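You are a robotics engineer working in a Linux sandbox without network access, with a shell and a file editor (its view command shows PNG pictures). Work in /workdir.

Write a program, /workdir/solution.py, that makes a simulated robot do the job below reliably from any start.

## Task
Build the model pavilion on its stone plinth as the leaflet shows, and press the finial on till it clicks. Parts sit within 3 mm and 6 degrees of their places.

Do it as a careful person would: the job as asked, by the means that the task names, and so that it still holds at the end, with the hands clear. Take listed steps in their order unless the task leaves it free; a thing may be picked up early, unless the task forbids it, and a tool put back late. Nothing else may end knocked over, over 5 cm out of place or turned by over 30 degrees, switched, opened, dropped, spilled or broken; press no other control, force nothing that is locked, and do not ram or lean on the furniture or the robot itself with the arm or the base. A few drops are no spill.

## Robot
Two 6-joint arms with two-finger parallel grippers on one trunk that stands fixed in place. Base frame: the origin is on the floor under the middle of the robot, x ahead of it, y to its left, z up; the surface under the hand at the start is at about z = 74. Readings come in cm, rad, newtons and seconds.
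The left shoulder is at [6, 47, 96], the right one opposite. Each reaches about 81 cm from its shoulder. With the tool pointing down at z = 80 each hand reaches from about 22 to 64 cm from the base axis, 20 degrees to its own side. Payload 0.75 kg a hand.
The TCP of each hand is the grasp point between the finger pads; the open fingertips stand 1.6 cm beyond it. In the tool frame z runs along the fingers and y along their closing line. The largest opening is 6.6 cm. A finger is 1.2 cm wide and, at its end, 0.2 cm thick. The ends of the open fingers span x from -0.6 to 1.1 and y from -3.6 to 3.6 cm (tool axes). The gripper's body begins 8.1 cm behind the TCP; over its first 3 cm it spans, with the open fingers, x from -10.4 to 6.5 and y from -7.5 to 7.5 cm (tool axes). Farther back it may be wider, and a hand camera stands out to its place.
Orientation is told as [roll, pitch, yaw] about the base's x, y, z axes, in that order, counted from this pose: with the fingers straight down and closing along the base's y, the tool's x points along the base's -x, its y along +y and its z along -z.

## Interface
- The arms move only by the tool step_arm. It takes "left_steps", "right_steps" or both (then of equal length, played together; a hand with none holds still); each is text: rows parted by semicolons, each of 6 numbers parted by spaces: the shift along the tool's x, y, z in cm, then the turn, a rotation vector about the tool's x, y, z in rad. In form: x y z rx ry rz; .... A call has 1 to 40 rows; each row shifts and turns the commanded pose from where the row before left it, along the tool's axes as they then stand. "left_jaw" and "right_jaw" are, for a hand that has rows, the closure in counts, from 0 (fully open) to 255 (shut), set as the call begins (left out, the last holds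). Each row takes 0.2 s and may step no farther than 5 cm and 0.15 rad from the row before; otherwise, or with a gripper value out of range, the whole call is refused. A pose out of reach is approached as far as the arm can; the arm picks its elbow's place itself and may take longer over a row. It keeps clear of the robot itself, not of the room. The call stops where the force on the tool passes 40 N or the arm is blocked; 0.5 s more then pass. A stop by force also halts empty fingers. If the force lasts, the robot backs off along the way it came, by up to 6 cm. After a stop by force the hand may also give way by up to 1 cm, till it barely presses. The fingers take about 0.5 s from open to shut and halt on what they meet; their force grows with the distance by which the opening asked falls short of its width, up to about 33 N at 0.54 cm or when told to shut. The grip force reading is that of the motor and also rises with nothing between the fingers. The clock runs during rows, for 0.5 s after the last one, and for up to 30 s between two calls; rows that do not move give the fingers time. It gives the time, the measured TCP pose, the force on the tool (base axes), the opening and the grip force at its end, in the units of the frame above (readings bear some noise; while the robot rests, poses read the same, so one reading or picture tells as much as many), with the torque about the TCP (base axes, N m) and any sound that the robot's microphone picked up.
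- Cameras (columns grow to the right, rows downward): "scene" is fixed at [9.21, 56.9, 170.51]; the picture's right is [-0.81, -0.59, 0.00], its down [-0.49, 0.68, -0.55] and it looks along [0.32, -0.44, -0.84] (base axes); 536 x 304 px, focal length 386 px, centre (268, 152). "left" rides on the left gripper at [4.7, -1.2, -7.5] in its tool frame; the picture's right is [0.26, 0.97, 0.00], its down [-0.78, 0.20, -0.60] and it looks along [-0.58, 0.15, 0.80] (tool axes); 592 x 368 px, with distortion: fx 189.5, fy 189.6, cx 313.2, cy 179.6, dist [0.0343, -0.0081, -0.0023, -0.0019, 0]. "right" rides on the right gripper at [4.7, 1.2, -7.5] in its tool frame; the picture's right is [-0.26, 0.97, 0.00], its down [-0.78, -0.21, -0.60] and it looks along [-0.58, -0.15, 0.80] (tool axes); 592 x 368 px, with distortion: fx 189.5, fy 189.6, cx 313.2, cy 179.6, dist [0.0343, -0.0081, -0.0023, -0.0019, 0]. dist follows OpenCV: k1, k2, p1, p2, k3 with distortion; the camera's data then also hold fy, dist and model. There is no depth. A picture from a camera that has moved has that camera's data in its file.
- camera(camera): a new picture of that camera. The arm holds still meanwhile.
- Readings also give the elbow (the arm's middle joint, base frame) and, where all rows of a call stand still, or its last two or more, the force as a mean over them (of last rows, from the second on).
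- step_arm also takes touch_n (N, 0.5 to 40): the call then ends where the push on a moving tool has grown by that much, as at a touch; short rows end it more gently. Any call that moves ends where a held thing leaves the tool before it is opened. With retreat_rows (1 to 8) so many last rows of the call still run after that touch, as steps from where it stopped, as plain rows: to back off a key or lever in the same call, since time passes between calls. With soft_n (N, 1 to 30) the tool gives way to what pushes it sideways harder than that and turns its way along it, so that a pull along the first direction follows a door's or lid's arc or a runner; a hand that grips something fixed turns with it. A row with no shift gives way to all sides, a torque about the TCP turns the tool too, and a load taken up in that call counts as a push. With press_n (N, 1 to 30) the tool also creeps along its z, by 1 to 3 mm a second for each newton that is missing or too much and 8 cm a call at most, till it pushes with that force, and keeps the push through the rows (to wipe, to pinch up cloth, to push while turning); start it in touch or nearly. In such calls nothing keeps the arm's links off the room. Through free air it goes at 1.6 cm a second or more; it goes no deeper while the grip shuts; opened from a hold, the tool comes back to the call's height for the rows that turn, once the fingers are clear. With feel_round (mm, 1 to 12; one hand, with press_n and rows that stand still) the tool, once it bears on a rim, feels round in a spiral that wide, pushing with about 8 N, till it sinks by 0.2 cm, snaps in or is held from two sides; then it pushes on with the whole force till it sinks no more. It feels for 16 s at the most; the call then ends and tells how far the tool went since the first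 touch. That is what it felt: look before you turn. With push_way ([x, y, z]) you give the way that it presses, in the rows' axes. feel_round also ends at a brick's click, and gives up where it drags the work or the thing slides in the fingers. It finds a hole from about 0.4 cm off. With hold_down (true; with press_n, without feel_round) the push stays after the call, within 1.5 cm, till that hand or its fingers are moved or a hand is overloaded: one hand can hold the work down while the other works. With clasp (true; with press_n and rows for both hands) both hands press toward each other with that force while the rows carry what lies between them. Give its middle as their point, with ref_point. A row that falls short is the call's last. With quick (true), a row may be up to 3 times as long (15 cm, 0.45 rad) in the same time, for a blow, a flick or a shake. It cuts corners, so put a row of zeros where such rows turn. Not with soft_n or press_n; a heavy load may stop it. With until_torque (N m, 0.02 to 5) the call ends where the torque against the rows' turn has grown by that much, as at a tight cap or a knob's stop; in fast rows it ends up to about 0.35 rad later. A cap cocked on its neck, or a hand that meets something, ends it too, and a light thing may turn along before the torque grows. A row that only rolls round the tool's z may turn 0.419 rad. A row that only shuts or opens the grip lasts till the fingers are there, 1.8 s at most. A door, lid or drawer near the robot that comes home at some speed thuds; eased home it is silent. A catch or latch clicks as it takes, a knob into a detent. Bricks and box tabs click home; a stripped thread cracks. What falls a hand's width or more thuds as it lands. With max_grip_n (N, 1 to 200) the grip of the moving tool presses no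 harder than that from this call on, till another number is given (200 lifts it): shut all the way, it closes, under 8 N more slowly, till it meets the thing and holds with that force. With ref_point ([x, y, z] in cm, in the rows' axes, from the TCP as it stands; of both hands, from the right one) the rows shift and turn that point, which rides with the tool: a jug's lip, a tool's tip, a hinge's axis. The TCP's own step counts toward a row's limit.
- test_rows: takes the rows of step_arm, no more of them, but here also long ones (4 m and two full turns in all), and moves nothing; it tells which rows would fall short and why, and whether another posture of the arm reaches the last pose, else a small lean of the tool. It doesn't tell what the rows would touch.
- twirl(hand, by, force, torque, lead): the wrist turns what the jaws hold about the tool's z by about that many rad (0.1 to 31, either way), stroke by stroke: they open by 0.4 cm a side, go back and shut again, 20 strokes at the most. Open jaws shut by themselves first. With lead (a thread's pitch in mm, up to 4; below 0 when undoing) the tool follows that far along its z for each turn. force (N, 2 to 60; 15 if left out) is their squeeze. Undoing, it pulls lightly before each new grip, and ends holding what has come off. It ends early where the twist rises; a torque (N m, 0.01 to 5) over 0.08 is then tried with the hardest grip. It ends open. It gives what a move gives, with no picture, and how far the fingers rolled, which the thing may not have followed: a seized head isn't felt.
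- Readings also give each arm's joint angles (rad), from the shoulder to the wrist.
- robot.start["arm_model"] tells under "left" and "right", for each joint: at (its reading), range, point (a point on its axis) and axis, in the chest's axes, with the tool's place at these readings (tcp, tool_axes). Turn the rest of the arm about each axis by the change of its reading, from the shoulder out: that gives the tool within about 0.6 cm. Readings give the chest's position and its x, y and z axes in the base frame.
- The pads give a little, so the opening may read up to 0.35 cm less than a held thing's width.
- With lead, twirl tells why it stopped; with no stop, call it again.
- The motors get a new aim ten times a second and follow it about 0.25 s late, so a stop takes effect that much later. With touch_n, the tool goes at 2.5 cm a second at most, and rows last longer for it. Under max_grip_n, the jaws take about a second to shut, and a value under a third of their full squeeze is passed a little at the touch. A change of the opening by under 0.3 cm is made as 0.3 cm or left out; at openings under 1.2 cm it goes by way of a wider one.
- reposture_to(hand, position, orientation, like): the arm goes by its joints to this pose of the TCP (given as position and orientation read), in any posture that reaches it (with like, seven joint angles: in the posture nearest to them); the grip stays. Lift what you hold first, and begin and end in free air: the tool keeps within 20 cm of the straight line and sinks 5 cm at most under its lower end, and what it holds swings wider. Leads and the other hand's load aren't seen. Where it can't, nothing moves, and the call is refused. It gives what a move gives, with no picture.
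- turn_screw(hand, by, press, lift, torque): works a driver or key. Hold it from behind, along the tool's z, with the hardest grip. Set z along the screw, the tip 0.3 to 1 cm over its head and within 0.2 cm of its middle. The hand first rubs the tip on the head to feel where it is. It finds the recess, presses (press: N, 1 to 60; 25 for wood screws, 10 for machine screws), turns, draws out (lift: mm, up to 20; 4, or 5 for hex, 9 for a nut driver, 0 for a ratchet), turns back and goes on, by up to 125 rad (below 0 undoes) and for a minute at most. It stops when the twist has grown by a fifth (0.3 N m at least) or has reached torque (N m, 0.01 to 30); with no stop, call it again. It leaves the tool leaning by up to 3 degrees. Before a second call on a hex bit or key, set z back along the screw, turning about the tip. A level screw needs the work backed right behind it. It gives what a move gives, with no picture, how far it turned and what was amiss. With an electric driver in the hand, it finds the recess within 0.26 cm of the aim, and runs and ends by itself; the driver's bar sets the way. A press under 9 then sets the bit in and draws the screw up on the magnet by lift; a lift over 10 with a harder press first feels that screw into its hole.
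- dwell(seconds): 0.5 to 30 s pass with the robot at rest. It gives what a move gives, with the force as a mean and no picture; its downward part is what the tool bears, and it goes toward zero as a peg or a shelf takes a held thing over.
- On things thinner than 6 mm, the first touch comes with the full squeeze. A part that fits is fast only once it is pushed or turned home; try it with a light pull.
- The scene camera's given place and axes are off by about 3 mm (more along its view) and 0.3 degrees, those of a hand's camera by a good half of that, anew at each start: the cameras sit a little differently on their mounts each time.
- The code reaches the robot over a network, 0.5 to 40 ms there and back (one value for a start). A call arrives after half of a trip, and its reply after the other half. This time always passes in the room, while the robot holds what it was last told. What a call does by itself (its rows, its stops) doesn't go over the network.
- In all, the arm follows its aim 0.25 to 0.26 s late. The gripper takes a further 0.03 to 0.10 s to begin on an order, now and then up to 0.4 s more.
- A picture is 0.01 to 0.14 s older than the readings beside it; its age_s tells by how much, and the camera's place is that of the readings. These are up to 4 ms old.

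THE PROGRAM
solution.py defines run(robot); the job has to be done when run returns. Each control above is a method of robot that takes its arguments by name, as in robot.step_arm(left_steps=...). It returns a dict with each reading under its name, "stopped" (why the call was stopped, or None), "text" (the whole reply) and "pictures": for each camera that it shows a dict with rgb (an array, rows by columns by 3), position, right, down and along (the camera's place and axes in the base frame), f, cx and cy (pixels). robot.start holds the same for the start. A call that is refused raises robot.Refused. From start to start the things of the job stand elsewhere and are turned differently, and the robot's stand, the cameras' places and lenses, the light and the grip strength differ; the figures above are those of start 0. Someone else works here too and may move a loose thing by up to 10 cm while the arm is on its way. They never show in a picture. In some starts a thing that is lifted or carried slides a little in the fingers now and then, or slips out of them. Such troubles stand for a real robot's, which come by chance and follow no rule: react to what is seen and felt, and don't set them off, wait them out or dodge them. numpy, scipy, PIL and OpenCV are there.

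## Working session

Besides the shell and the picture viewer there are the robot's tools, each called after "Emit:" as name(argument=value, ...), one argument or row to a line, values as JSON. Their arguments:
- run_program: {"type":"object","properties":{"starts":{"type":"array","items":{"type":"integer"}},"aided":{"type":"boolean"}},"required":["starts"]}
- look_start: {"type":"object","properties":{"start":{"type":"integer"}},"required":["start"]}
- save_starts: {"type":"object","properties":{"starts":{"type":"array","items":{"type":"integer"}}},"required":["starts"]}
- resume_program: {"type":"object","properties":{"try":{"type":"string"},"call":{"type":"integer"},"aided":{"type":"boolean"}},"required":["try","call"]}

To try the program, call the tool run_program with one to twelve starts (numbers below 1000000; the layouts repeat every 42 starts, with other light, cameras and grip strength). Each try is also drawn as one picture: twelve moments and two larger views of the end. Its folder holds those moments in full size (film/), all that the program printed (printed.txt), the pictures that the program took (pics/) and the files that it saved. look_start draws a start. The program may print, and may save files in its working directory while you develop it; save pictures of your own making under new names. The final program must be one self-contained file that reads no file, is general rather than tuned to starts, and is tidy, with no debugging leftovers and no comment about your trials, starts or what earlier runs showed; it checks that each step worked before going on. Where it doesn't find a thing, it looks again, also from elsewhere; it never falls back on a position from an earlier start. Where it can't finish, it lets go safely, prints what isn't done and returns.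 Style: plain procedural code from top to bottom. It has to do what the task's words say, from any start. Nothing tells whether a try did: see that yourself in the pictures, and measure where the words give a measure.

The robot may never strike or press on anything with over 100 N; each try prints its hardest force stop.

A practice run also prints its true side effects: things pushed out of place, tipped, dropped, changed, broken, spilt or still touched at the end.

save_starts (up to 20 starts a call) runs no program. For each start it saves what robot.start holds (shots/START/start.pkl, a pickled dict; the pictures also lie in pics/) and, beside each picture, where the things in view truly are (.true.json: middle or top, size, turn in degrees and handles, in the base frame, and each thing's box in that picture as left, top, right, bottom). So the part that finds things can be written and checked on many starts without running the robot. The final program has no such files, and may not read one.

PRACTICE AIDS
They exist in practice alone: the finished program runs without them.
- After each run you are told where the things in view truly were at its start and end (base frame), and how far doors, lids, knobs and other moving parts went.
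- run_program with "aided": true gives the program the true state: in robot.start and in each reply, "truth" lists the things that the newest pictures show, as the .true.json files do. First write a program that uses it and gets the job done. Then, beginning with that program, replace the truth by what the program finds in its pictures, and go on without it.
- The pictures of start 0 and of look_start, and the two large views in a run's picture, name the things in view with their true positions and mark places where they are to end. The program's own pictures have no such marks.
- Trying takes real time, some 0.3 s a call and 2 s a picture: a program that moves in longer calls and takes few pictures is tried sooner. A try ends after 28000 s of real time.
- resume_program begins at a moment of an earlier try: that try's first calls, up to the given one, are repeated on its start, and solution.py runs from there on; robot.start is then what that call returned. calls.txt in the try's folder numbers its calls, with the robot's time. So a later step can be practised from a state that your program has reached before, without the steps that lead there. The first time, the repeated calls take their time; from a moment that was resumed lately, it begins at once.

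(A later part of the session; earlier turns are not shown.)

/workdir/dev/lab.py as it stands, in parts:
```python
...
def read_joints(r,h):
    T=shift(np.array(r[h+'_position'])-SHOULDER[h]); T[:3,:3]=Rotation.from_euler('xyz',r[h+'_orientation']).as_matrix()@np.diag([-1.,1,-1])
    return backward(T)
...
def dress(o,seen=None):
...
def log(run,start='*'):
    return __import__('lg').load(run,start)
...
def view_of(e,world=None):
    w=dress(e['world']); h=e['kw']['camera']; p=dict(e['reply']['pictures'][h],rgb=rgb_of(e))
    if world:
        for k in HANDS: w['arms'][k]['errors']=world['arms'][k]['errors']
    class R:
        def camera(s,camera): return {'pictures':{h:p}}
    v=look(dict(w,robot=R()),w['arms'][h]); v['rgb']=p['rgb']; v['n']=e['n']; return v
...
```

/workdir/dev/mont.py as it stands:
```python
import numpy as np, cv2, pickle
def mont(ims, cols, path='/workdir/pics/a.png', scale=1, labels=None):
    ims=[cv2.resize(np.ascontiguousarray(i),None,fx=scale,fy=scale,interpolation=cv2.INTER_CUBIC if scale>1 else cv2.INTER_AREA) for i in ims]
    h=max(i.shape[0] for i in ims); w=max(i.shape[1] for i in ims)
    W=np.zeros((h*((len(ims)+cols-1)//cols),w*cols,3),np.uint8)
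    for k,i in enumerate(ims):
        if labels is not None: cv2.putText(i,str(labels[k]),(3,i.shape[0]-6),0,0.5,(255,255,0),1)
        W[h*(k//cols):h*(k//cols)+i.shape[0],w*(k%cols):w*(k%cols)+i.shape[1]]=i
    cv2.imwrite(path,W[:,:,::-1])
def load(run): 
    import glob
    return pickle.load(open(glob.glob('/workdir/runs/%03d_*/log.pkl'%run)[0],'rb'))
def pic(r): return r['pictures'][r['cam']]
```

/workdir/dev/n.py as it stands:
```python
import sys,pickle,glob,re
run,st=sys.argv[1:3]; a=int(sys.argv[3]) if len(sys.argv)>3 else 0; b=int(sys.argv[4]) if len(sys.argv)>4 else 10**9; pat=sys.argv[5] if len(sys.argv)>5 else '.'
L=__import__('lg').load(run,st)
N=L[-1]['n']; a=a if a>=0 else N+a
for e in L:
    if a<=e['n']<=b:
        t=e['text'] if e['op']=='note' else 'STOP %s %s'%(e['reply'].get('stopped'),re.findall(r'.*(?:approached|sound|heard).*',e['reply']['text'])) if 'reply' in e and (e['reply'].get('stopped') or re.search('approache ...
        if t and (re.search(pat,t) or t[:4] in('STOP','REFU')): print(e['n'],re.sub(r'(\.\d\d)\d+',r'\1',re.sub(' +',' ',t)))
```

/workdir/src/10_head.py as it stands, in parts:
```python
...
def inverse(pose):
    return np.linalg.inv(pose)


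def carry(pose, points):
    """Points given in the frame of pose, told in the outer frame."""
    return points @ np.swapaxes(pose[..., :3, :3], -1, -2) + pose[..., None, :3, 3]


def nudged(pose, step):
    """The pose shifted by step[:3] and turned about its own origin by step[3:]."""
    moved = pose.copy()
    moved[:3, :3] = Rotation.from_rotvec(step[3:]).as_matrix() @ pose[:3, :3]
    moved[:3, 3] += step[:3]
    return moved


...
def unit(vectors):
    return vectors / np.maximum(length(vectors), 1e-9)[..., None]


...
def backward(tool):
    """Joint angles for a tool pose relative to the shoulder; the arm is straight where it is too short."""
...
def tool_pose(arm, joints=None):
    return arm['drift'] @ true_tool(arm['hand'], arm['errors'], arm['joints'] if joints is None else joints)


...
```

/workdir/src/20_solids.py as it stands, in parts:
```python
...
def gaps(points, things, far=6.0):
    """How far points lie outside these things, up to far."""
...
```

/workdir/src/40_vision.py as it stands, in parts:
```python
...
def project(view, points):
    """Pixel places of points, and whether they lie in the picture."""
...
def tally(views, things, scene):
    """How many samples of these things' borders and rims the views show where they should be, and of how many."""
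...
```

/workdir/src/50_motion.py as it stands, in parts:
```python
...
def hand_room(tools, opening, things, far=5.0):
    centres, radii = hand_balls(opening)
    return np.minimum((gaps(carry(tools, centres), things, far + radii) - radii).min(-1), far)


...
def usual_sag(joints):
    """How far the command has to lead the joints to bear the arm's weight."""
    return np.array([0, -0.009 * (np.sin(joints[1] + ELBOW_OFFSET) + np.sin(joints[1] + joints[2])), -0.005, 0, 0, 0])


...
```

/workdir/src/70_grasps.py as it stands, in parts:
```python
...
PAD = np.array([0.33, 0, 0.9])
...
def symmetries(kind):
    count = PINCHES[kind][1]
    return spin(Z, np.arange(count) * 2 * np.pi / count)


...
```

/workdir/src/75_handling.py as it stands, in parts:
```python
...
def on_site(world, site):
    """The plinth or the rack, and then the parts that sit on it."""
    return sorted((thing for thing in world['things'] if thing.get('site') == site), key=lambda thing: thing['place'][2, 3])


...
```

```bash
cd /workdir/dev; cat > insp.py <<'E'
"""insp.py run starts: per slot, the summed agreement of each seated part"""
exec(open('/workdir/dev/lab.py').read())
for st in sys.argv[2:]:
    L=log(int(sys.argv[1]),st); acc={}; cams=[]; n0=0
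    def flush():
        if acc: print(st,n0,' '.join('%s%.2f/%d'%(k[0][:2],g/max(c,1),c) for k,(g,c) in acc.items()),flush=True)
        acc.clear()
    fits=[]
    for e in L+[{'op':'snap','name':'fill','n':0}]:
        if e['op']=='camera': cams=cams[-1:]+[e]
        if e['op']=='fit' and cams[0]['n']==e['n']-1: fits.append((e,cams))
        if e['op']=='snap' and e['name']=='fill':
            for f,cs in fits[-3:]:
                w=dress(f['world']); V=[view_of(dict(c,world=w)) for c in cs]
                for t in on_site(w,'plinth')[1:]:
                    k=(t['kind'],*t['place'][:2,3].round()); acc[k]=acc.get(k,0)+np.array(tally(V,[t],w['things']))
            flush(); fits=[]; n0=e['n']
E
python insp.py 31 15 20 > /tmp/t1 & python insp.py 31 1 10 > /tmp/t2; wait; cat /tmp/t1 /tmp/t2
```

```text
15 108 ta0.94/100
15 160 ra0.71/208 ta0.73/146
15 215 ra0.87/197 ra0.86/265 ta0.91/204
15 287 ra0.80/233 ra0.66/299 ra0.86/149 ta0.78/129
15 325 co0.90/197 ra0.78/225 ra0.90/261 ra0.93/174 ta0.87/158
15 376 co0.90/46 co0.94/245 ra0.83/252 ra0.63/136 ra0.81/171 ta0.75/111
15 420 co0.93/167 co0.88/140 co0.70/119 ra0.21/97 ra0.67/56 ra0.87/146 ta0.75/196
15 476 co0.77/145 co0.68/203 co0.83/165 co0.73/125 ra0.22/187 ra0.90/141 ra0.91/140 ta0.75/100
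15 520 co0.95/56 co0.72/144 co0.86/139 co0.79/29 ra0.53/13 ra0.79/64 ra0.81/127 ta0.92/106 be0.91/98
15 577 co0.98/62 co0.92/98 co0.72/69 co0.88/33 ra0.05/129 ra0.82/81 ra0.81/73 ta0.98/37 be0.79/183 be0.77/293
15 663 co0.90/26 co0.97/114 co0.99/89 co0.90/53 ra0.17/145 ra0.83/51 ra0.88/69 ta0.58/71 be0.91/253 be0.83/366 be0.97/373
15 730 co0.00/0 co1.00/69 co0.00/0 co1.00/19 ra0.06/161 ra0.00/0 ra0.00/0 ta0.00/5 be0.00/0 be0.57/21 be0.00/0 be0.00/0
20 142 ta0.87/150
20 190 ra0.84/187 ta0.81/207
20 247 ra0.45/230 ra0.68/189 ta0.73/137
20 322 ra0.84/144 ra0.28/206 ra0.70/181 ta0.47/159
20 376 co0.89/157 ra0.54/182 ra0.91/147 ra0.80/151 ta0.83/125
20 429 co0.84/131 co0.90/233 ra0.32/172 ra0.45/136 ra0.56/144 ta0.63/90
20 494 co0.95/44 co0.93/193 co0.97/202 ra0.89/243 ra0.08/112 ra0.71/205 ta0.78/137
20 555 co0.70/162 co0.00/0 co0.92/169 co0.87/123 ra0.55/53 ra0.19/138 ra0.79/262 ta0.89/76
20 611 co0.87/68 co0.60/75 co0.93/43 co0.93/160 ra0.72/180 ra0.00/0 ra0.93/70 ta0.91/38 be0.89/550
20 764 co0.86/57 co0.82/113 co0.91/72 co0.78/53 ra0.96/77 ra0.52/156 ra0.85/166 ta0.99/32 be0.90/502 be0.85/432
20 897 co0.86/57 co0.00/0 co1.00/54 co0.97/65 ra0.87/165 ra0.25/27 ra0.68/199 ta0.89/156 be0.67/258 be0.94/312 be0.96/260
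1 135 ta0.78/115
1 517 ra0.87/198 ta0.79/190
1 691 ra0.86/90 ra0.94/202 ta0.84/178
1 788 ra0.83/184 ra0.90/206 ra0.85/287 ta0.88/86
1 856 co0.99/62 ra0.82/127 ra0.41/15 ra0.93/196 ta0.60/41
1 990 co0.87/166 co0.82/53 ra0.51/112 ra0.95/154 ra0.86/137 ta0.83/102
1 1046 co0.98/192 co0.98/131 co0.98/151 ra0.52/167 ra0.89/167 ra0.98/179 ta0.80/183
1 1104 co0.87/104 co0.80/129 co0.93/124 co0.91/188 ra0.72/184 ra0.88/134 ra0.47/184 ta0.92/63
1 1150 co1.00/69 co0.88/182 co0.79/73 co0.78/132 ra0.70/193 ra0.74/72 ra0.90/114 ta0.84/81 be0.77/470
1 1195 co0.89/98 co0.65/85 co1.00/98 co0.94/134 ra0.76/236 ra0.86/183 ra0.85/171 ta0.79/77 be0.90/223 be0.93/340
1 1258 co0.96/101 co1.00/78 co0.00/0 co0.18/45 ra0.31/160 ra0.89/191 ra0.81/155 ta0.91/62 be0.91/202 be0.82/271 be0.97/372
1 1417 co0.95/75 co0.00/0 co0.95/84 co0.00/0 ra0.00/0 ra0.75/159 ra0.00/0 ta0.17/27 be0.30/48 be0.45/29 be0.00/0 be0.83/29
1 1466 co0.78/15 co0.00/0 co0.00/0 co0.00/0 ra0.00/0 ra0.00/0 ra0.00/0 ta0.00/0 be0.00/0 be0.00/0 la0.62/402 be0.00/0 be0.00/0
1 1504 co1.00/29 co0.00/0 co0.00/0 co0.00/0 ra0.00/0 ra0.93/4 ra0.00/0 ta0.00/0 be0.00/0 be0.00/0 la0.66/202 be0.00/0 be0.00/0 la0.87/61
1 1551 co0.00/0 co0.00/0 co0.00/0 co0.00/0 ra0.00/0 ra0.00/0 ra0.00/0 ta0.00/0 be0.00/0 be0.00/0 la0.88/8 be0.00/0 be0.00/0 la0.00/0 sm0.59/206
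10 126 ta0.80/140
10 207 ra0.84/206 ta0.69/169
10 473 ra0.85/149 ra0.65/255 ta0.74/228
10 599 ra0.69/50 ra0.75/182 ra0.74/45 ta0.00/0
10 675 co0.87/89 ra0.84/138 ra0.80/155 ra0.90/69 ta0.78/116
10 738 co0.83/190 co0.69/135 ra0.84/96 ra0.84/164 ra0.66/118 ta0.85/217
10 789 co0.75/75 co0.88/128 co0.65/117 ra0.74/125 ra0.79/135 ra0.60/113 ta0.58/145
10 854 co0.51/110 co0.96/26 co0.01/174 co0.73/199 ra0.00/0 ra0.48/166 ra0.19/105 ta0.94/44
```

```bash
cd /workdir/dev; python n.py 31 20 300 560 'measure|seat|fill|travel' | grep -v "0. -0.35" | cut -c1-60 | awk '{printf "%s | ", $0}' | sed 's/measure\[[0-9]*\] -> //g; s/ [0-9.]*s |/ |/g' | cut -c1-3000; echo; python show.py 31:20 plinth raw 321 336 343 375 392 428 456 493 507 514 554 583
```

```text
302 [0.8 0.67 0.86] | 317 [0.83 0.65 0.8 ] | 322 [0.83 0.73 0.92] | 322 seat[273] right railing@ -> None | 322 fill[247] railing@ -> True | 326 travel[322] left [-1.08 0.95 1.07 0.83 1.85 -2.32] 6.60  | 327 [0.81 0.91] | 336 travel[334] left [-0.64 0.86 1.2 -1.28 0.64 1.71] -> Tru | 337 [0.8 1. ] | 342 travel[339] right [ 0.96 0.56 1.82 -2.05 0.55 -2.71] 6.6 | 344 [0.84 0.67 0.75] | 371 [0.8 0.61 0.72] | 376 [0.91 0.73 0.74] | 376 seat[334] left column@ -> None | 376 fill[322] column@ -> True | 381 travel[376] left [-1.08 0.23 2.01 0.71 0.96 -1.87] 6.60  | 382 [0.84 0.81] | 392 travel[390] left [-0.82 0.72 1.2 -0.43 0.9 1.07] -> True | 393 [0.87 1. ] | 396 travel[394] right [ 1.26 0.73 1.7 -1.48 1.08 -2.33] 6.60 | 398 [0.84 0.81 0.8 ] | 424 [0.95 0.79 0.8 ] | 429 [0.87 0.79 0.8 ] | 429 seat[390] left column@ -> None | 429 fill[376] column@ -> True | 433 travel[429] left [-0.02 1.01 1.28 -0.88 1.82 2.47] 6.60  | 434 [0.87 0.76] | 444 travel[442] left [-0.5 0.67 1.31 -1.1 1.3 1.97] -> True  | 445 [0.75 1. ] | 447 travel[445] right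 [ 0.9 0.45 1.23 0.2 0.78 -0.35] 6.60 - | 449 [0.86 1. 1. ] | 459 travel[455] right [ 0.77 0.65 1.26 -0.49 0.93 1.08] -> T | 460 [0.85 1. ] | 463 travel[461] left [-0.59 0.78 1.01 -0.53 1.19 2.69] 6.60  | 465 [0.88 0.65 0.88] | 489 [0.81 0.65 0.84] | 494 [0.88 0.63 0.85] | 494 seat[455] right column@ -> None | 494 fill[429] column@ -> True | 498 travel[494] left [-1.14 0.26 2.06 0.89 1.19 -2.27] 6.60  | 499 [0.83 0.9 ] | 507 travel[505] left [-1.17 0.88 0.95 0.67 0.71 -0.9 ] -> Tr | 508 [0.77 1. ] | 515 travel[513] right [ 0.42 0.52 1.81 1.22 0.76 -0.22] 6.60 | 517 [0.88 0.62 0.88] | 550 [0.86 0.55 0.85] | 555 [0.91 0.74 0.87] | 555 seat[505] left column@ -> None | 555 fill[494] column@ -> True | 559 travel[555] left [-0.18 0.57 1.94 -1.25 0.71 2.21] 6.60  | 560 [0.7 1. ] | 
```

View /workdir/pics/a.png

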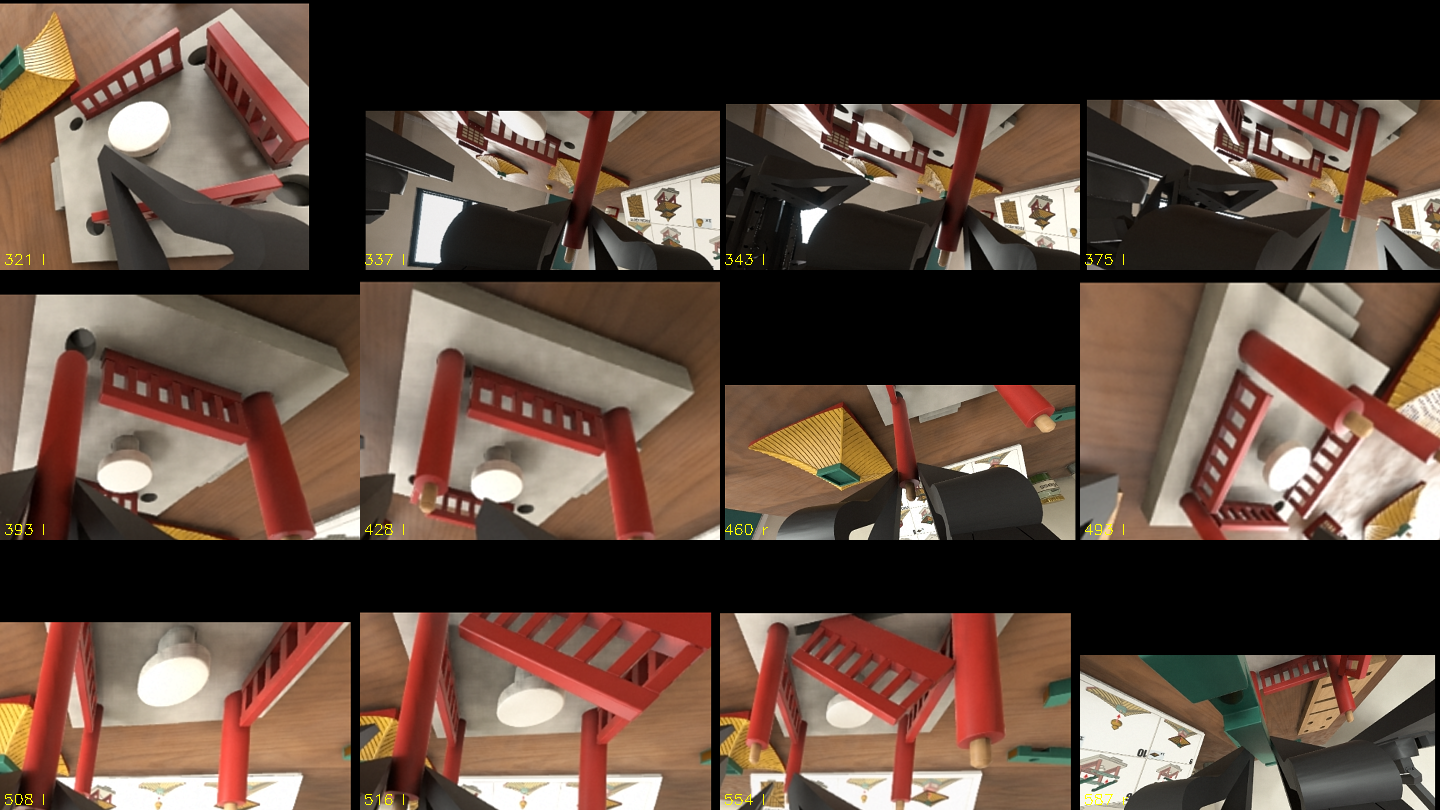

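```bash
cd /workdir/dev; cat > cl.py <<'E'
"""cl.py run start a b nfit: foot of the held part in the plinth frame and room to seated parts, with the grip of a later fit"""
exec(open('/workdir/dev/lab.py').read())
run,st,a,b,nf=map(int,sys.argv[1:6]); L=log(run,st)
w=dress([e for e in L if e['op']=='fit' and e['n']==nf][0]['world']); arm=[x for x in w['arms'].values() if x['held']][0]; h=arm['hand']; P=inverse(w['plinth']['pose']); S=on_site(w,'plinth')[1:]
print('pad',carry(inverse(arm['grip']),PAD[None])[0],'tool z',(P@tool_pose(arm))[:3,2],'x',(P@tool_pose(arm))[:3,0])
def row(tag,q):
    T=tool_pose(arm,q); print(tag,(P@T@arm['grip'])[:3,3],'hand %.2f part %.2f'%(hand_room(T,arm['width'],S),gaps(carry(T@arm['grip'],arm['held']['shape']['edges'][:,:3]),S).min()))
for e in L:
    if e['op']=='step_arm' and h+'_steps' in e['kw']:
        if a<=e['n']<=b:
            rows=e['kw'][h+'_steps'].split(';')
            if len(rows)>9:
                C=[prev]
                for r in rows: C.append(C[-1]@nudged(np.eye(4),np.array(r.split(),float)))
                for c in C[-9:-2]: q=backward(c); row('   row',q-usual_sag(q))
            row(e['n'],read_joints(e['reply'],h))
        prev=e['cmd'][h]
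E
python cl.py 31 20 506 516 517; python cl.py 31 15 432 440 $(python n.py 31 15 436 450 measure | head -1 | cut -d' ' -f1); python n.py 31 10 810 830 'measure|travel' | cut -c1-80
```

```text
pad [-0.094 -0.068  9.304] tool z [-0.351 -0.604 -0.716] x [ 0.375  0.61  -0.698]
   row [-1.56   7.288 22.292] hand 5.00 part 6.00
   row [-2.871  6.639 18.964] hand 5.00 part 6.00
   row [-3.946  6.124 15.519] hand 5.00 part 6.00
   row [-4.798  5.717 11.986] hand 5.00 part 6.00
   row [-5.434  5.422  8.379] hand 5.00 part 2.60
   row [-5.719  5.295  5.948] hand 5.00 part 0.37
   row [-5.829  5.253  4.723] hand 5.00 part 0.29
507 [-5.726  4.982  5.632] hand 5.00 part 0.02
509 [-5.055  5.887  2.423] hand 4.58 part 0.13
510 [-4.977  5.247  2.578] hand 4.27 part 0.04
511 [-4.988  5.356  2.79 ] hand 4.64 part 0.06
512 [-5.142  5.618  2.773] hand 4.74 part 0.21
513 [-5.517  5.529  3.274] hand 5.00 part 0.57
pad [-0.024 -0.026  9.239] tool z [ 0.363 -0.63  -0.686] x [-0.345  0.593 -0.727]
   row [-5.505 -0.491 22.784] hand 5.00 part 6.00
   row [-5.553 -2.031 19.373] hand 5.00 part 6.00
   row [-5.596 -3.292 15.834] hand 5.00 part 6.00
   row [-5.657 -4.28  12.198] hand 5.00 part 6.00
   row [-5.702 -4.999  8.496] hand 5.00 part 2.68
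   row [-5.724 -5.339  5.988] hand 5.00 part 0.42
   row [-5.737 -5.455  4.733] hand 4.54 part 0.48
433 [-5.554 -5.701  5.686] hand 5.00 part 0.72
435 [-5.323 -5.011  2.441] hand 2.85 part 0.04
436 [-5.38  -5.324  2.428] hand 2.81 part 0.31
437 [-5.392 -5.441  2.827] hand 3.09 part 0.43
438 [-5.499 -5.547  3.054] hand 3.23 part 0.51
815 travel[812] right [ 1.03 0.76 1.73 -1.71 1.23 2.4 ] -> True 0.1s
816 measure[815] -> [0.51 1. ] 0.1s
822 travel[820] left [-0.72 0.8 1.14 -1.2 0.82 -2.7 ] 6.60 -> True 0.2s
824 measure[822] -> [0.66 0.73 0.77] 0.8s
```

```bash
cd /workdir/dev; cat > lw.py <<'E'
exec(open('/workdir/dev/lab.py').read())
ims=[]
for run,st,lo,hi in (31,1,1466,1504),(31,4,1579,1624):
    L=log(run,st); cams=[]
    for e in L:
        if e['op']=='camera': cams=cams[-1:]+[e]
        if e['op']=='fit' and lo<e['n']<=hi-8 and cams[0]['n']==e['n']-1:
            w=dress(e['world']); t=[t for t in w['things'] if t['kind']=='lantern'][0]
            for c in cams:
                v=view_of(dict(c,world=w))
                for T in t['pose']@symmetries('lantern'):
                    if unit(v['pose'][:3,3]-carry(T,np.array([[2.09,0,2]]))[0])@T[:3,0]>0.5 and len(ims)<8:
                        u,z=np.meshgrid(np.linspace(-2.5,2.5,251),np.linspace(4.4,-0.6,251)); P=carry(T,np.stack([0*u+2.09,u,z],-1))
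                        im=cv2.remap(v['rgb'],project(v,P)[0].astype(np.float32),None,cv2.INTER_LINEAR)
                        for zz in (0,1,2,3,3.8): cv2.line(im,(0,int((4.4-zz)*50)),(30,int((4.4-zz)*50)),(0,255,255))
                        for uu in (-2,-1,0,1,2): cv2.line(im,(125+50*uu,0),(125+50*uu,15),(0,255,255))
                        ims.append(im)
            lo=e['n']+8
mont(ims,4)
E
python lw.py
```

```text
(no output)
```

View /workdir/pics/a.png

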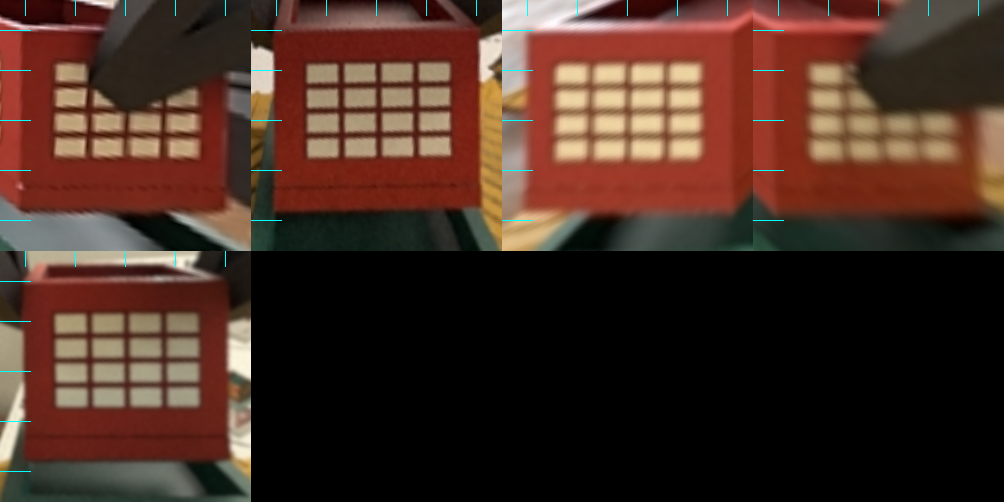

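```bash
cd /workdir; wc -l src/*; cat src/10_head* src/20_solids* src/30_parts*
```

```text
  148 src/10_head.py
   96 src/20_solids.py
  153 src/30_parts.py
  238 src/40_vision.py
  264 src/50_motion.py
  337 src/60_search.py
  159 src/70_grasps.py
  172 src/75_handling.py
  308 src/80_steps.py
   47 src/90_run.py
 1922 total
"""Builds the model pavilion on its plinth with two arms and their hand cameras.

Each arm is first calibrated against the plinth. Every part is then found by its colour and shape,
measured by fitting its edges in the pictures, gripped so that its place can be reached (by way of
the other hand if need be), measured again over its place, lowered in and checked.
Lengths are in cm, angles in rad, and poses are 4 x 4 matrices in the base frame.
"""
import contextlib
import functools
import itertools
import re

import cv2
import numpy as np
from scipy.ndimage import uniform_filter
from scipy.optimize import least_squares
from scipy.spatial import ConvexHull
from scipy.spatial.distance import cdist
from scipy.spatial.transform import Rotation

HANDS = ('left', 'right')
OTHER = {'left': 'right', 'right': 'left'}
SIDE = {'left': 1, 'right': -1}
TABLE_Z = 74.0
WIDE_OPEN = 6.6
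X, Y, Z = np.eye(3)
QUARTER = np.pi / 2


# ---------------------------------------------------------------- poses

def shift(position):
    """The pose, or stack of poses, that shifts by position."""
    position = np.asarray(position, float)
    pose = np.tile(np.eye(4), position.shape[:-1] + (1, 1))
    pose[..., :3, 3] = position
    return pose


def spin(axis, angle):
    """The pose, or stack of poses, that turns about axis by angle."""
    cross = np.zeros((4, 4))
    cross[[2, 0, 1], [1, 2, 0]] = axis
    cross = cross - cross.T
    angle = np.asarray(angle, float)[..., None, None]
    return np.eye(4) + np.sin(angle) * cross + (1 - np.cos(angle)) * (cross @ cross)


def inverse(pose):
    return np.linalg.inv(pose)


def carry(pose, points):
    """Points given in the frame of pose, told in the outer frame."""
    return points @ np.swapaxes(pose[..., :3, :3], -1, -2) + pose[..., None, :3, 3]


def nudged(pose, step):
    """The pose shifted by step[:3] and turned about its own origin by step[3:]."""
    moved = pose.copy()
    moved[:3, :3] = Rotation.from_rotvec(step[3:]).as_matrix() @ pose[:3, :3]
    moved[:3, 3] += step[:3]
    return moved


def difference(goal, pose):
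    """The step that nudges pose into goal."""
    turn = Rotation.from_matrix(goal[:3, :3] @ pose[:3, :3].T).as_rotvec()
    return np.r_[goal[:3, 3] - pose[:3, 3], turn]


def yaw_of(pose):
    return np.arctan2(pose[1, 0], pose[0, 0])


def length(vectors):
    return np.linalg.norm(vectors, axis=-1)


def dot(first, second):
    return (first * second).sum(-1)


def unit(vectors):
    return vectors / np.maximum(length(vectors), 1e-9)[..., None]


def ramp(values, low, high):
    return np.clip((values - low) / (high - low), 0, 1)


# ---------------------------------------------------------------- arm kinematics

SHOULDER = {'left': np.array([6.0, 47.0, 96.0]), 'right': np.array([6.0, -47.0, 96.0])}
UPPER_ARM, FOREARM, HAND_LENGTH, ELBOW_OFFSET = 30.585, 30.0, 19.975, 0.19595
JOINT_SIGN = {'left': np.array([-1, 1, 1, -1, 1, -1]), 'right': np.ones(6)}
CAMERA_MOUNT = {'left': nudged(np.eye(4), [4.68, -1.26, -7.6, -0.5451, -0.4180, 1.2624]),
                'right': nudged(np.eye(4), [4.71, 1.26, -7.5, -0.4475, -0.5824, 1.7567])}


def forward(joints):
    """The tool's pose relative to the shoulder."""
    waist, shoulder, elbow, roll, pitch, twist = np.moveaxis(joints, -1, 0)
    return (spin(Z, waist) @ spin(Y, shoulder + ELBOW_OFFSET) @ shift(UPPER_ARM * Z)
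            @ spin(Y, elbow - ELBOW_OFFSET) @ shift(FOREARM * Z)
            @ spin(Z, roll) @ spin(Y, pitch) @ spin(Z, twist) @ shift(HAND_LENGTH * Z))


def backward(tool):
    """Joint angles for a tool pose relative to the shoulder; the arm is straight where it is too short."""
    wrist = tool[..., :3, 3] - HAND_LENGTH * tool[..., :3, 2]
    cosine = (length(wrist) ** 2 - UPPER_ARM ** 2 - FOREARM ** 2) / (2 * UPPER_ARM * FOREARM)
    bend = np.arccos(np.clip(cosine, -1, 1))
    waist = np.arctan2(wrist[..., 1], wrist[..., 0])
    lean = (np.arctan2(length(wrist[..., :2]), wrist[..., 2])
            - np.arctan2(FOREARM * np.sin(bend), UPPER_ARM + FOREARM * np.cos(bend)))
    rest = spin(Y, -lean - bend) @ spin(Z, -waist) @ tool
    return np.stack([waist, lean - ELBOW_OFFSET, bend + ELBOW_OFFSET,
                     np.arctan2(rest[..., 1, 2], rest[..., 0, 2]), np.arccos(np.clip(rest[..., 2, 2], -1, 1)),
                     np.arctan2(rest[..., 2, 1], -rest[..., 2, 0])], -1)


def shoulder_pose(hand, errors):
    return nudged(shift(SHOULDER[hand]), errors[12:])


def true_tool(hand, errors, joints):
    """The tool's true pose at these joint readings; errors holds those of joints, camera mount and base."""
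    return shoulder_pose(hand, errors) @ forward(joints + errors[:6])


def camera_mount(hand, errors):
    return nudged(CAMERA_MOUNT[hand], errors[6:12])


def camera_pose(hand, errors, joints):
    return true_tool(hand, errors, joints) @ camera_mount(hand, errors)


def tool_pose(arm, joints=None):
    return arm['drift'] @ true_tool(arm['hand'], arm['errors'], arm['joints'] if joints is None else joints)


def joints_for(arm, tool):
    """The joint readings at which the tool truly has this pose."""
    return backward(inverse(arm['drift'] @ shoulder_pose(arm['hand'], arm['errors'])) @ tool) - arm['errors'][:6]


# ---------------------------------------------------------------- shapes

COLOURS = ('red', 'green', 'yellow', 'stone', 'tan', 'gold', 'black')
CREASE, ROUND, RIM = range(3)


def square(half_x, half_y=None):
    return np.array([[1, 1], [-1, 1], [-1, -1], [1, -1]]) * [half_x, half_y or half_x]


def circle(radius, corners=24):
    angles = np.arange(corners) * 2 * np.pi / corners
    return radius * np.c_[np.cos(angles), np.sin(angles)]


def at_height(polygon, z):
    return np.c_[polygon, np.full(len(polygon), z)]


def edge_samples(start, end, face_a, face_b, sort, colour, rough):
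    """Rows of: point, direction, the normals of both faces, sort, colour, and the model's roughness."""
    count = max(1, round(length(end - start) / max(0.3, length(end - start) / 24)))
    return [np.r_[start + (end - start) * (k + 0.5) / count, unit(end - start), face_a, face_b,
                  sort, COLOURS.index(colour), rough] for k in range(count)]


def solid(colour, points, rough=0.0):
    """The convex body around these points, with its faces and samples of its edges."""
    hull = ConvexHull(points)
    edges = []
    for a, (corners, neighbours) in enumerate(zip(hull.simplices, hull.neighbors)):
        for k, b in enumerate(neighbours):
            face_a, face_b = hull.equations[a, :3], hull.equations[b, :3]
            if a < b and face_a @ face_b < 0.9999:
                start, end = points[np.delete(corners, k)]
                edges += edge_samples(start, end, face_a, face_b, ROUND if face_a @ face_b > 0.6 else CREASE,
                                      colour, rough)
    return {'colour': colour, 'points': points[hull.vertices], 'edges': np.array(edges),
            'faces': np.unique(hull.equations.round(6), axis=0)}


def prism(colour, polygon, bottom, top, rough=0.0):
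    return solid(colour, np.r_[at_height(polygon, bottom), at_height(polygon, top)], rough)


def turned(colour, profile, rough=0.0):
    """A convex body of revolution from (height, radius) pairs."""
    return solid(colour, np.vstack([at_height(circle(radius), z) for z, radius in profile]), rough)


def rim(colour, polygon, z, facing=1, sort=RIM):
    """Samples of the edge of an opening in a level face; one that is not dark inside counts as a crease."""
    corners = at_height(polygon, z)
    return [row for start, end in zip(corners, np.roll(corners, -1, 0))
            for row in edge_samples(start, end, facing * Z, unit(np.cross(Z, end - start)), sort, colour, 0.0)]


def body_gaps(body, points):
    """How far points lie outside a convex body, at least."""
    box = length(np.maximum(np.maximum(body['points'].min(0) - points, points - body['points'].max(0)), 0))
    planes = (points @ body['faces'][:, :3].T + body['faces'][:, 3]).max(-1)
    return np.where(planes > 0, np.maximum(planes, box), planes)


def thinned(points, spacing):
    return points[np.unique((points / spacing).round(), axis=0, return_index=True)[1]]


def shape(solids, rims=(), edges=None):
    """A thing made of convex bodies, with the edges that show on its outside."""
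    if edges is None:
        edges = np.vstack([body['edges'] for body in solids])
    for face, next_face in ((6, 9), (9, 6)):
        beside = edges[:, :3] + 0.02 * edges[:, face:face + 3] - 0.01 * edges[:, next_face:next_face + 3]
        edges = edges[np.min([body_gaps(body, beside) for body in solids], 0) >= 0]
    points = np.vstack([body['points'] for body in solids])
    middle = (points.min(0) + points.max(0)) / 2
    return {'solids': solids, 'edges': np.vstack([edges, *rims]), 'points': points, 'middle': middle,
            'radius': length(points - middle).max(),
            'probes': thinned(np.vstack([points] + [body['edges'][:, :3] for body in solids]), 1.2)}


def gaps(points, things, far=6.0):
    """How far points lie outside these things, up to far."""
    flat = points.reshape(-1, 3)
    gap = (np.zeros(points.shape[:-1]) + far).ravel()
    squares = (flat ** 2).sum(1)
    for thing in things:
        middle = middle_of(thing)
        near = np.flatnonzero(squares - 2 * flat @ middle + middle @ middle < (gap + thing['shape']['radius']) ** 2)
        local = (flat[near] - thing['pose'][:3, 3]) @ thing['pose'][:3, :3]
        for body in thing['shape']['solids'] if len(near) else ():
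            gap[near] = np.minimum(gap[near], body_gaps(body, local))
    return gap.reshape(points.shape[:-1])


# ---------------------------------------------------------------- the kit

BAY = 5.5
CORNERS = square(BAY)


def eaves(half, z, lift):
    """Samples of a roof's four eaves, which curve up toward the corners."""
    along = np.linspace(-0.9, 0.9, 25)
    line = np.c_[np.full(25, half), half * along, z + lift * np.abs(along) ** 3]
    return [edge_samples(start, end, 0.05 * turn[:3, 0] + Z, 0.05 * turn[:3, 0] - Z, ROUND, 'yellow', 0.04)[0]
            for turn in spin(Z, QUARTER * np.arange(4))
            for start, end in zip(carry(turn, line), carry(turn, line[1:]))]


def roof(lug, board, sections, lift, crown, rims=()):
    """A roof from the half widths of its lug and board, (height, half width) pairs of its slopes, and its crown."""
    (eave, half), (ridge, _) = sections[0], sections[-1]
    bodies = [prism('green', square(lug), 0, 0.7, 0.1), prism('red', square(board), 0.7, eave), *crown]
    slopes = [solid('yellow', np.r_[at_height(square(wide), low), at_height(square(narrow), high)])
              for (low, wide), (high, narrow) in zip(sections, sections[1:])]
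    edges = np.vstack([body['edges'] for body in bodies])
    return shape(bodies + slopes, [*rims, eaves(half, eave, lift)], edges[(edges[:, 2] < eave - 0.1) | (edges[:, 2] > ridge + 0.3)])


SHAPES = {
    'plinth': shape([prism('stone', square(8.2), 0, 2.4), prism('stone', square(2.8, 0.55) - [0, 8.75], 0, 1.6, 0.1),
                     prism('stone', square(2.8, 1.1) - [0, 9.3], 0, 0.8, 0.1)],
                    [rim('stone', opening, 2.4) for opening in
                     [circle(1.045), square(4.25, 0.35) + [0, BAY], square(0.35, 4.25) + [BAY, 0],
                      square(0.35, 4.25) - [BAY, 0], *(circle(0.845, 16) + corner for corner in CORNERS)]]),
    'leaflet': shape([solid('stone', np.r_[at_height(square(21.2, 0.4), 0),
                                           at_height(square(21.2, 0.4) + [0, 14.7], 25.7)], 0.5)]),
    'rack': shape([prism('tan', square(5.4, 12), 0, 1.8, 0.05)]),
    'table': shape([turned('stone', [(0, 0.92), (0.1, 1.0), (1.35, 1.0), (2.25, 0.7)]),
                    turned('stone', [(2.25, 0.7), (3.05, 1.25)], 0.1), prism('stone', circle(1.88), 3.05, 3.85)]),
    'railing': shape([prism('red', square(4.18, 0.3), 0, 1.5), prism('red', square(4.15, 0.24), 1.5, 3.5),
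                      prism('red', square(4.18, 0.3), 3.5, 4.2)]),
    'column': shape([prism('red', circle(0.8), 0, 10.2), turned('tan', [(10.2, 0.345), (11.34, 0.345), (11.5, 0.21)])]),
    'beam': shape([*(prism('gold', square(0.01, 0.62) + [x, 0], 0.17, 1.23, 0.1) for x in (-7.595, 7.595)),
                   prism('green', square(7.585, 0.8), 0, 0.68), prism('green', square(4.635, 0.8), 0, 1.39),
                   *(prism('green', square(0.61, 0.8) + [x, 0], 0, 1.39) for x in (-6.975, 6.975))],
                  [rim('green', circle(0.433, 16) + [x, 0], z, facing)
                   for x in (-BAY, BAY) for z, facing in ((0.68, 1), (0, -1))]),
    'large roof': roof(4.6, 8.74, [(1.19, 8.75), (2.2, 5.5), (3.9, 2.55)], 0.84, [prism('green', square(2.57), 3.6, 5.2)],
                       [rim('green', square(2.15), 5.2, sort=CREASE)]),
    'lantern': shape([prism('red', square(2.02), 0, 0.75), prism('red', square(2.09), 0.75, 3.8)],
                     [rim('red', square(1.77), 3.8, sort=CREASE)]),
    'small roof': roof(1.7, 5.17, [(1.1, 5.18), (1.9, 3.0), (3.2, 1.0)], 0.56,
                       [prism('green', circle(1.16), 3.0, 4.5), turned('tan', [(4.5, 0.34), (5.22, 0.34), (5.4, 0.21)])]),
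    'finial': shape([turned('gold', [(0, 0.88), (0.39, 1.145), (1.26, 1.145), (1.93, 0.47)]),
                     turned('gold', [(1.93, 0.47), (2.27, 0.665), (2.57, 0.665), (3.49, 0.05)])],
                    [rim('gold', circle(0.38, 12), 0, -1)]),
}
IN_RACK = ([('column', shift([x, y, 0.5])) for x in (-2.8, 2.8) for y in (4.0, 9.6)]
           + [('railing', shift([0, y, 1.0])) for y in (-1.15, -5.65, -10.15)])
SHAPES['rackful'] = shape(SHAPES['rack']['solids'] + [solid('red', carry(place, SHAPES[kind]['solids'][0]['points']))
                                                      for kind, place in IN_RACK])


def make_thing(kind, pose):
    return {'kind': kind, 'shape': SHAPES[kind], 'pose': pose}


def middle_of(thing):
    return thing['pose'][:3, :3] @ thing['shape']['middle'] + thing['pose'][:3, 3]


def among(thing, things):
    return any(thing is other for other in things)


def without(things, *left_out):
    return [thing for thing in things if not among(thing, left_out)]


def rests(kind, turns):
    """The poses in which a thing, turned in each of these ways, lies with its middle over the table's origin."""
    poses = np.array([turn @ shift(-SHAPES[kind]['middle']) for turn in turns])
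    poses[:, 2, 3] += TABLE_Z - carry(poses, SHAPES[kind]['points'])[..., 2].min(1)
    return poses


UPRIGHT, ON_SIDE, OVERTURNED = spin(X, QUARTER * np.arange(3))
RESTING = {kind: spin(X, np.radians(tilts)) for kind, tilts in {
    'table': (0, 70, 180), 'railing': (0, 90), 'column': (0, 90), 'beam': (0,), 'large roof': (0,),
    'lantern': (0, 90), 'small roof': (0,), 'finial': (0, 90), 'plinth': (0,), 'rackful': (0,), 'leaflet': (0,)}.items()}
LOOK_ALIKES = {kind: shift(height * Z) @ turns @ shift(-height * Z) for kind, height, turns in (
    ('plinth', 0, spin(Z, QUARTER * np.arange(4))),
    ('table', 2.3, [UPRIGHT, OVERTURNED]),
    ('railing', 2.1, [UPRIGHT, OVERTURNED]),
    ('column', 5.1, [UPRIGHT, OVERTURNED]),
    ('beam', 0.7, spin(X, QUARTER * np.arange(4))),
    ('lantern', 1.9, np.r_[spin(X, QUARTER * np.arange(4)), spin(Y, [-QUARTER, QUARTER])]),
    ('finial', 1.1, spin(Y, np.arange(6) * np.pi / 3)))}
SEE_THROUGH = {
    'railing': np.array([[x, 0, z] for x in np.linspace(-3.5, 3.5, 29) for z in (2.8, 3.05)]),
    'beam': np.array([[end + x, y, 1.3] for end in (-BAY, BAY) for x in (-0.4, 0, 0.4) for y in (-0.7, 0.7)])}


# ---------------------------------------------------------------- the hands

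FINGER_SECTIONS = np.array([  # z, x from, x to, y from and y to, counted from the fingertip's inner edge
    [1.6, -0.15, 0.87, 0.0, 0.2], [-4.2, -2.2, 2.2, 0.45, 2.2], [-5.0, -2.5, 3.0, 0.5, 2.4],
    [-6.2, -2.5, 3.0, 0.6, 2.5], [-8.0, -2.0, 2.0, 0.6, 2.5]])
FINGER = [np.array([[x, y, z] for z, *spans in pair for x in spans[:2] for y in spans[2:]])
          for pair in zip(FINGER_SECTIONS, FINGER_SECTIONS[1:])]
SHAPES['finger'] = shape([solid('black', corners) for corners in FINGER])
SHAPES['far finger'] = shape([solid('black', corners * [1, -1, 1]) for corners in FINGER])
SHAPES['palm'] = shape([prism('black', square(2.6, 7.5), -10.2, -7), prism('black', square(3.4), -23, -10),
                        prism('black', square(4, 2.3) - [7, 0], -13.6, -8.4),
                        prism('black', square(2, 2.5) + [4.5, 0], -11, -8)])
SHAPES['forearm'] = shape([prism('black', square(3.2), 0, FOREARM)])
SHAPES['room'] = shape([prism('black', square(120), 0, TABLE_Z), prism('black', square(20, 64) - [2.7, 0], 0, 84.5),
                        prism('black', square(20, 80) + [99, 0], 0, 90),
                        *(prism('black', circle(radius, 8) + place[:2], 84, top)
                          for place in SHOULDER.values() for radius, top in ((10.5, 88.5), (7, 100)))])
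SHAPES['unseen'] = shape([prism('black', square(120), 0, TABLE_Z + 12)])
ROOM = make_thing('room', np.eye(4))
PALM_BALLS = np.array([[x, y, -8.9, 2.6] for x in (-1, 1) for y in (-5.8, -2.9, 0, 2.9, 5.8)]
                      + [[x, y, z, radius] for x, z, radius in ((-8.4, -11, 3.3), (4.9, -8.8, 2.1)) for y in (-1, 1)]
                      + [[0, 0, z, 4.6] for z in (-13, -16.5, -20)] + [[-5, 0, -12, 2.2]])


def hand_balls(opening):
    """Centres, in the tool frame, and radii of balls that cover a hand, more amply toward the wrist."""
    balls = []
    for z in (1.48, 1.0, 0.3, -0.6, -1.6, -2.8, -4.2, -5.6):
        back, front, inner, outer = (np.interp(-z, -FINGER_SECTIONS[:, 0], span) for span in FINGER_SECTIONS.T[1:])
        radius = (outer - inner) / 2
        balls += [[x, side * (inner + outer) / 2, z, radius + inner, side / 2]
                  for x in np.linspace(back + radius, front - radius, 3) for side in (1, -1)]
    balls = np.r_[balls, np.pad(PALM_BALLS, ((0, 0), (0, 1)))]
    return balls[:, :3] + np.multiply.outer(opening, np.outer(balls[:, 4], Y)), balls[:, 3]


def hand_things(tool, opening):
    return [make_thing('finger', tool @ shift(Y * opening / 2)), make_thing('far finger', tool @ shift(-Y * opening / 2)),
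            make_thing('palm', tool)]


def elbow_pose(arm, joints):
    waist, shoulder, elbow = np.moveaxis(joints + arm['errors'][:6], -1, 0)[:3]
    return (shift(SHOULDER[arm['hand']]) @ spin(Z, waist) @ spin(Y, shoulder + ELBOW_OFFSET) @ shift(UPPER_ARM * Z)
            @ spin(Y, elbow - ELBOW_OFFSET))


def arm_things(arm, joints=None):
    """An arm's hand and forearm, as things that are in the way."""
    joints = arm['joints'] if joints is None else joints
    return hand_things(tool_pose(arm, joints), arm['width']) + [make_thing('forearm', elbow_pose(arm, joints))]
```

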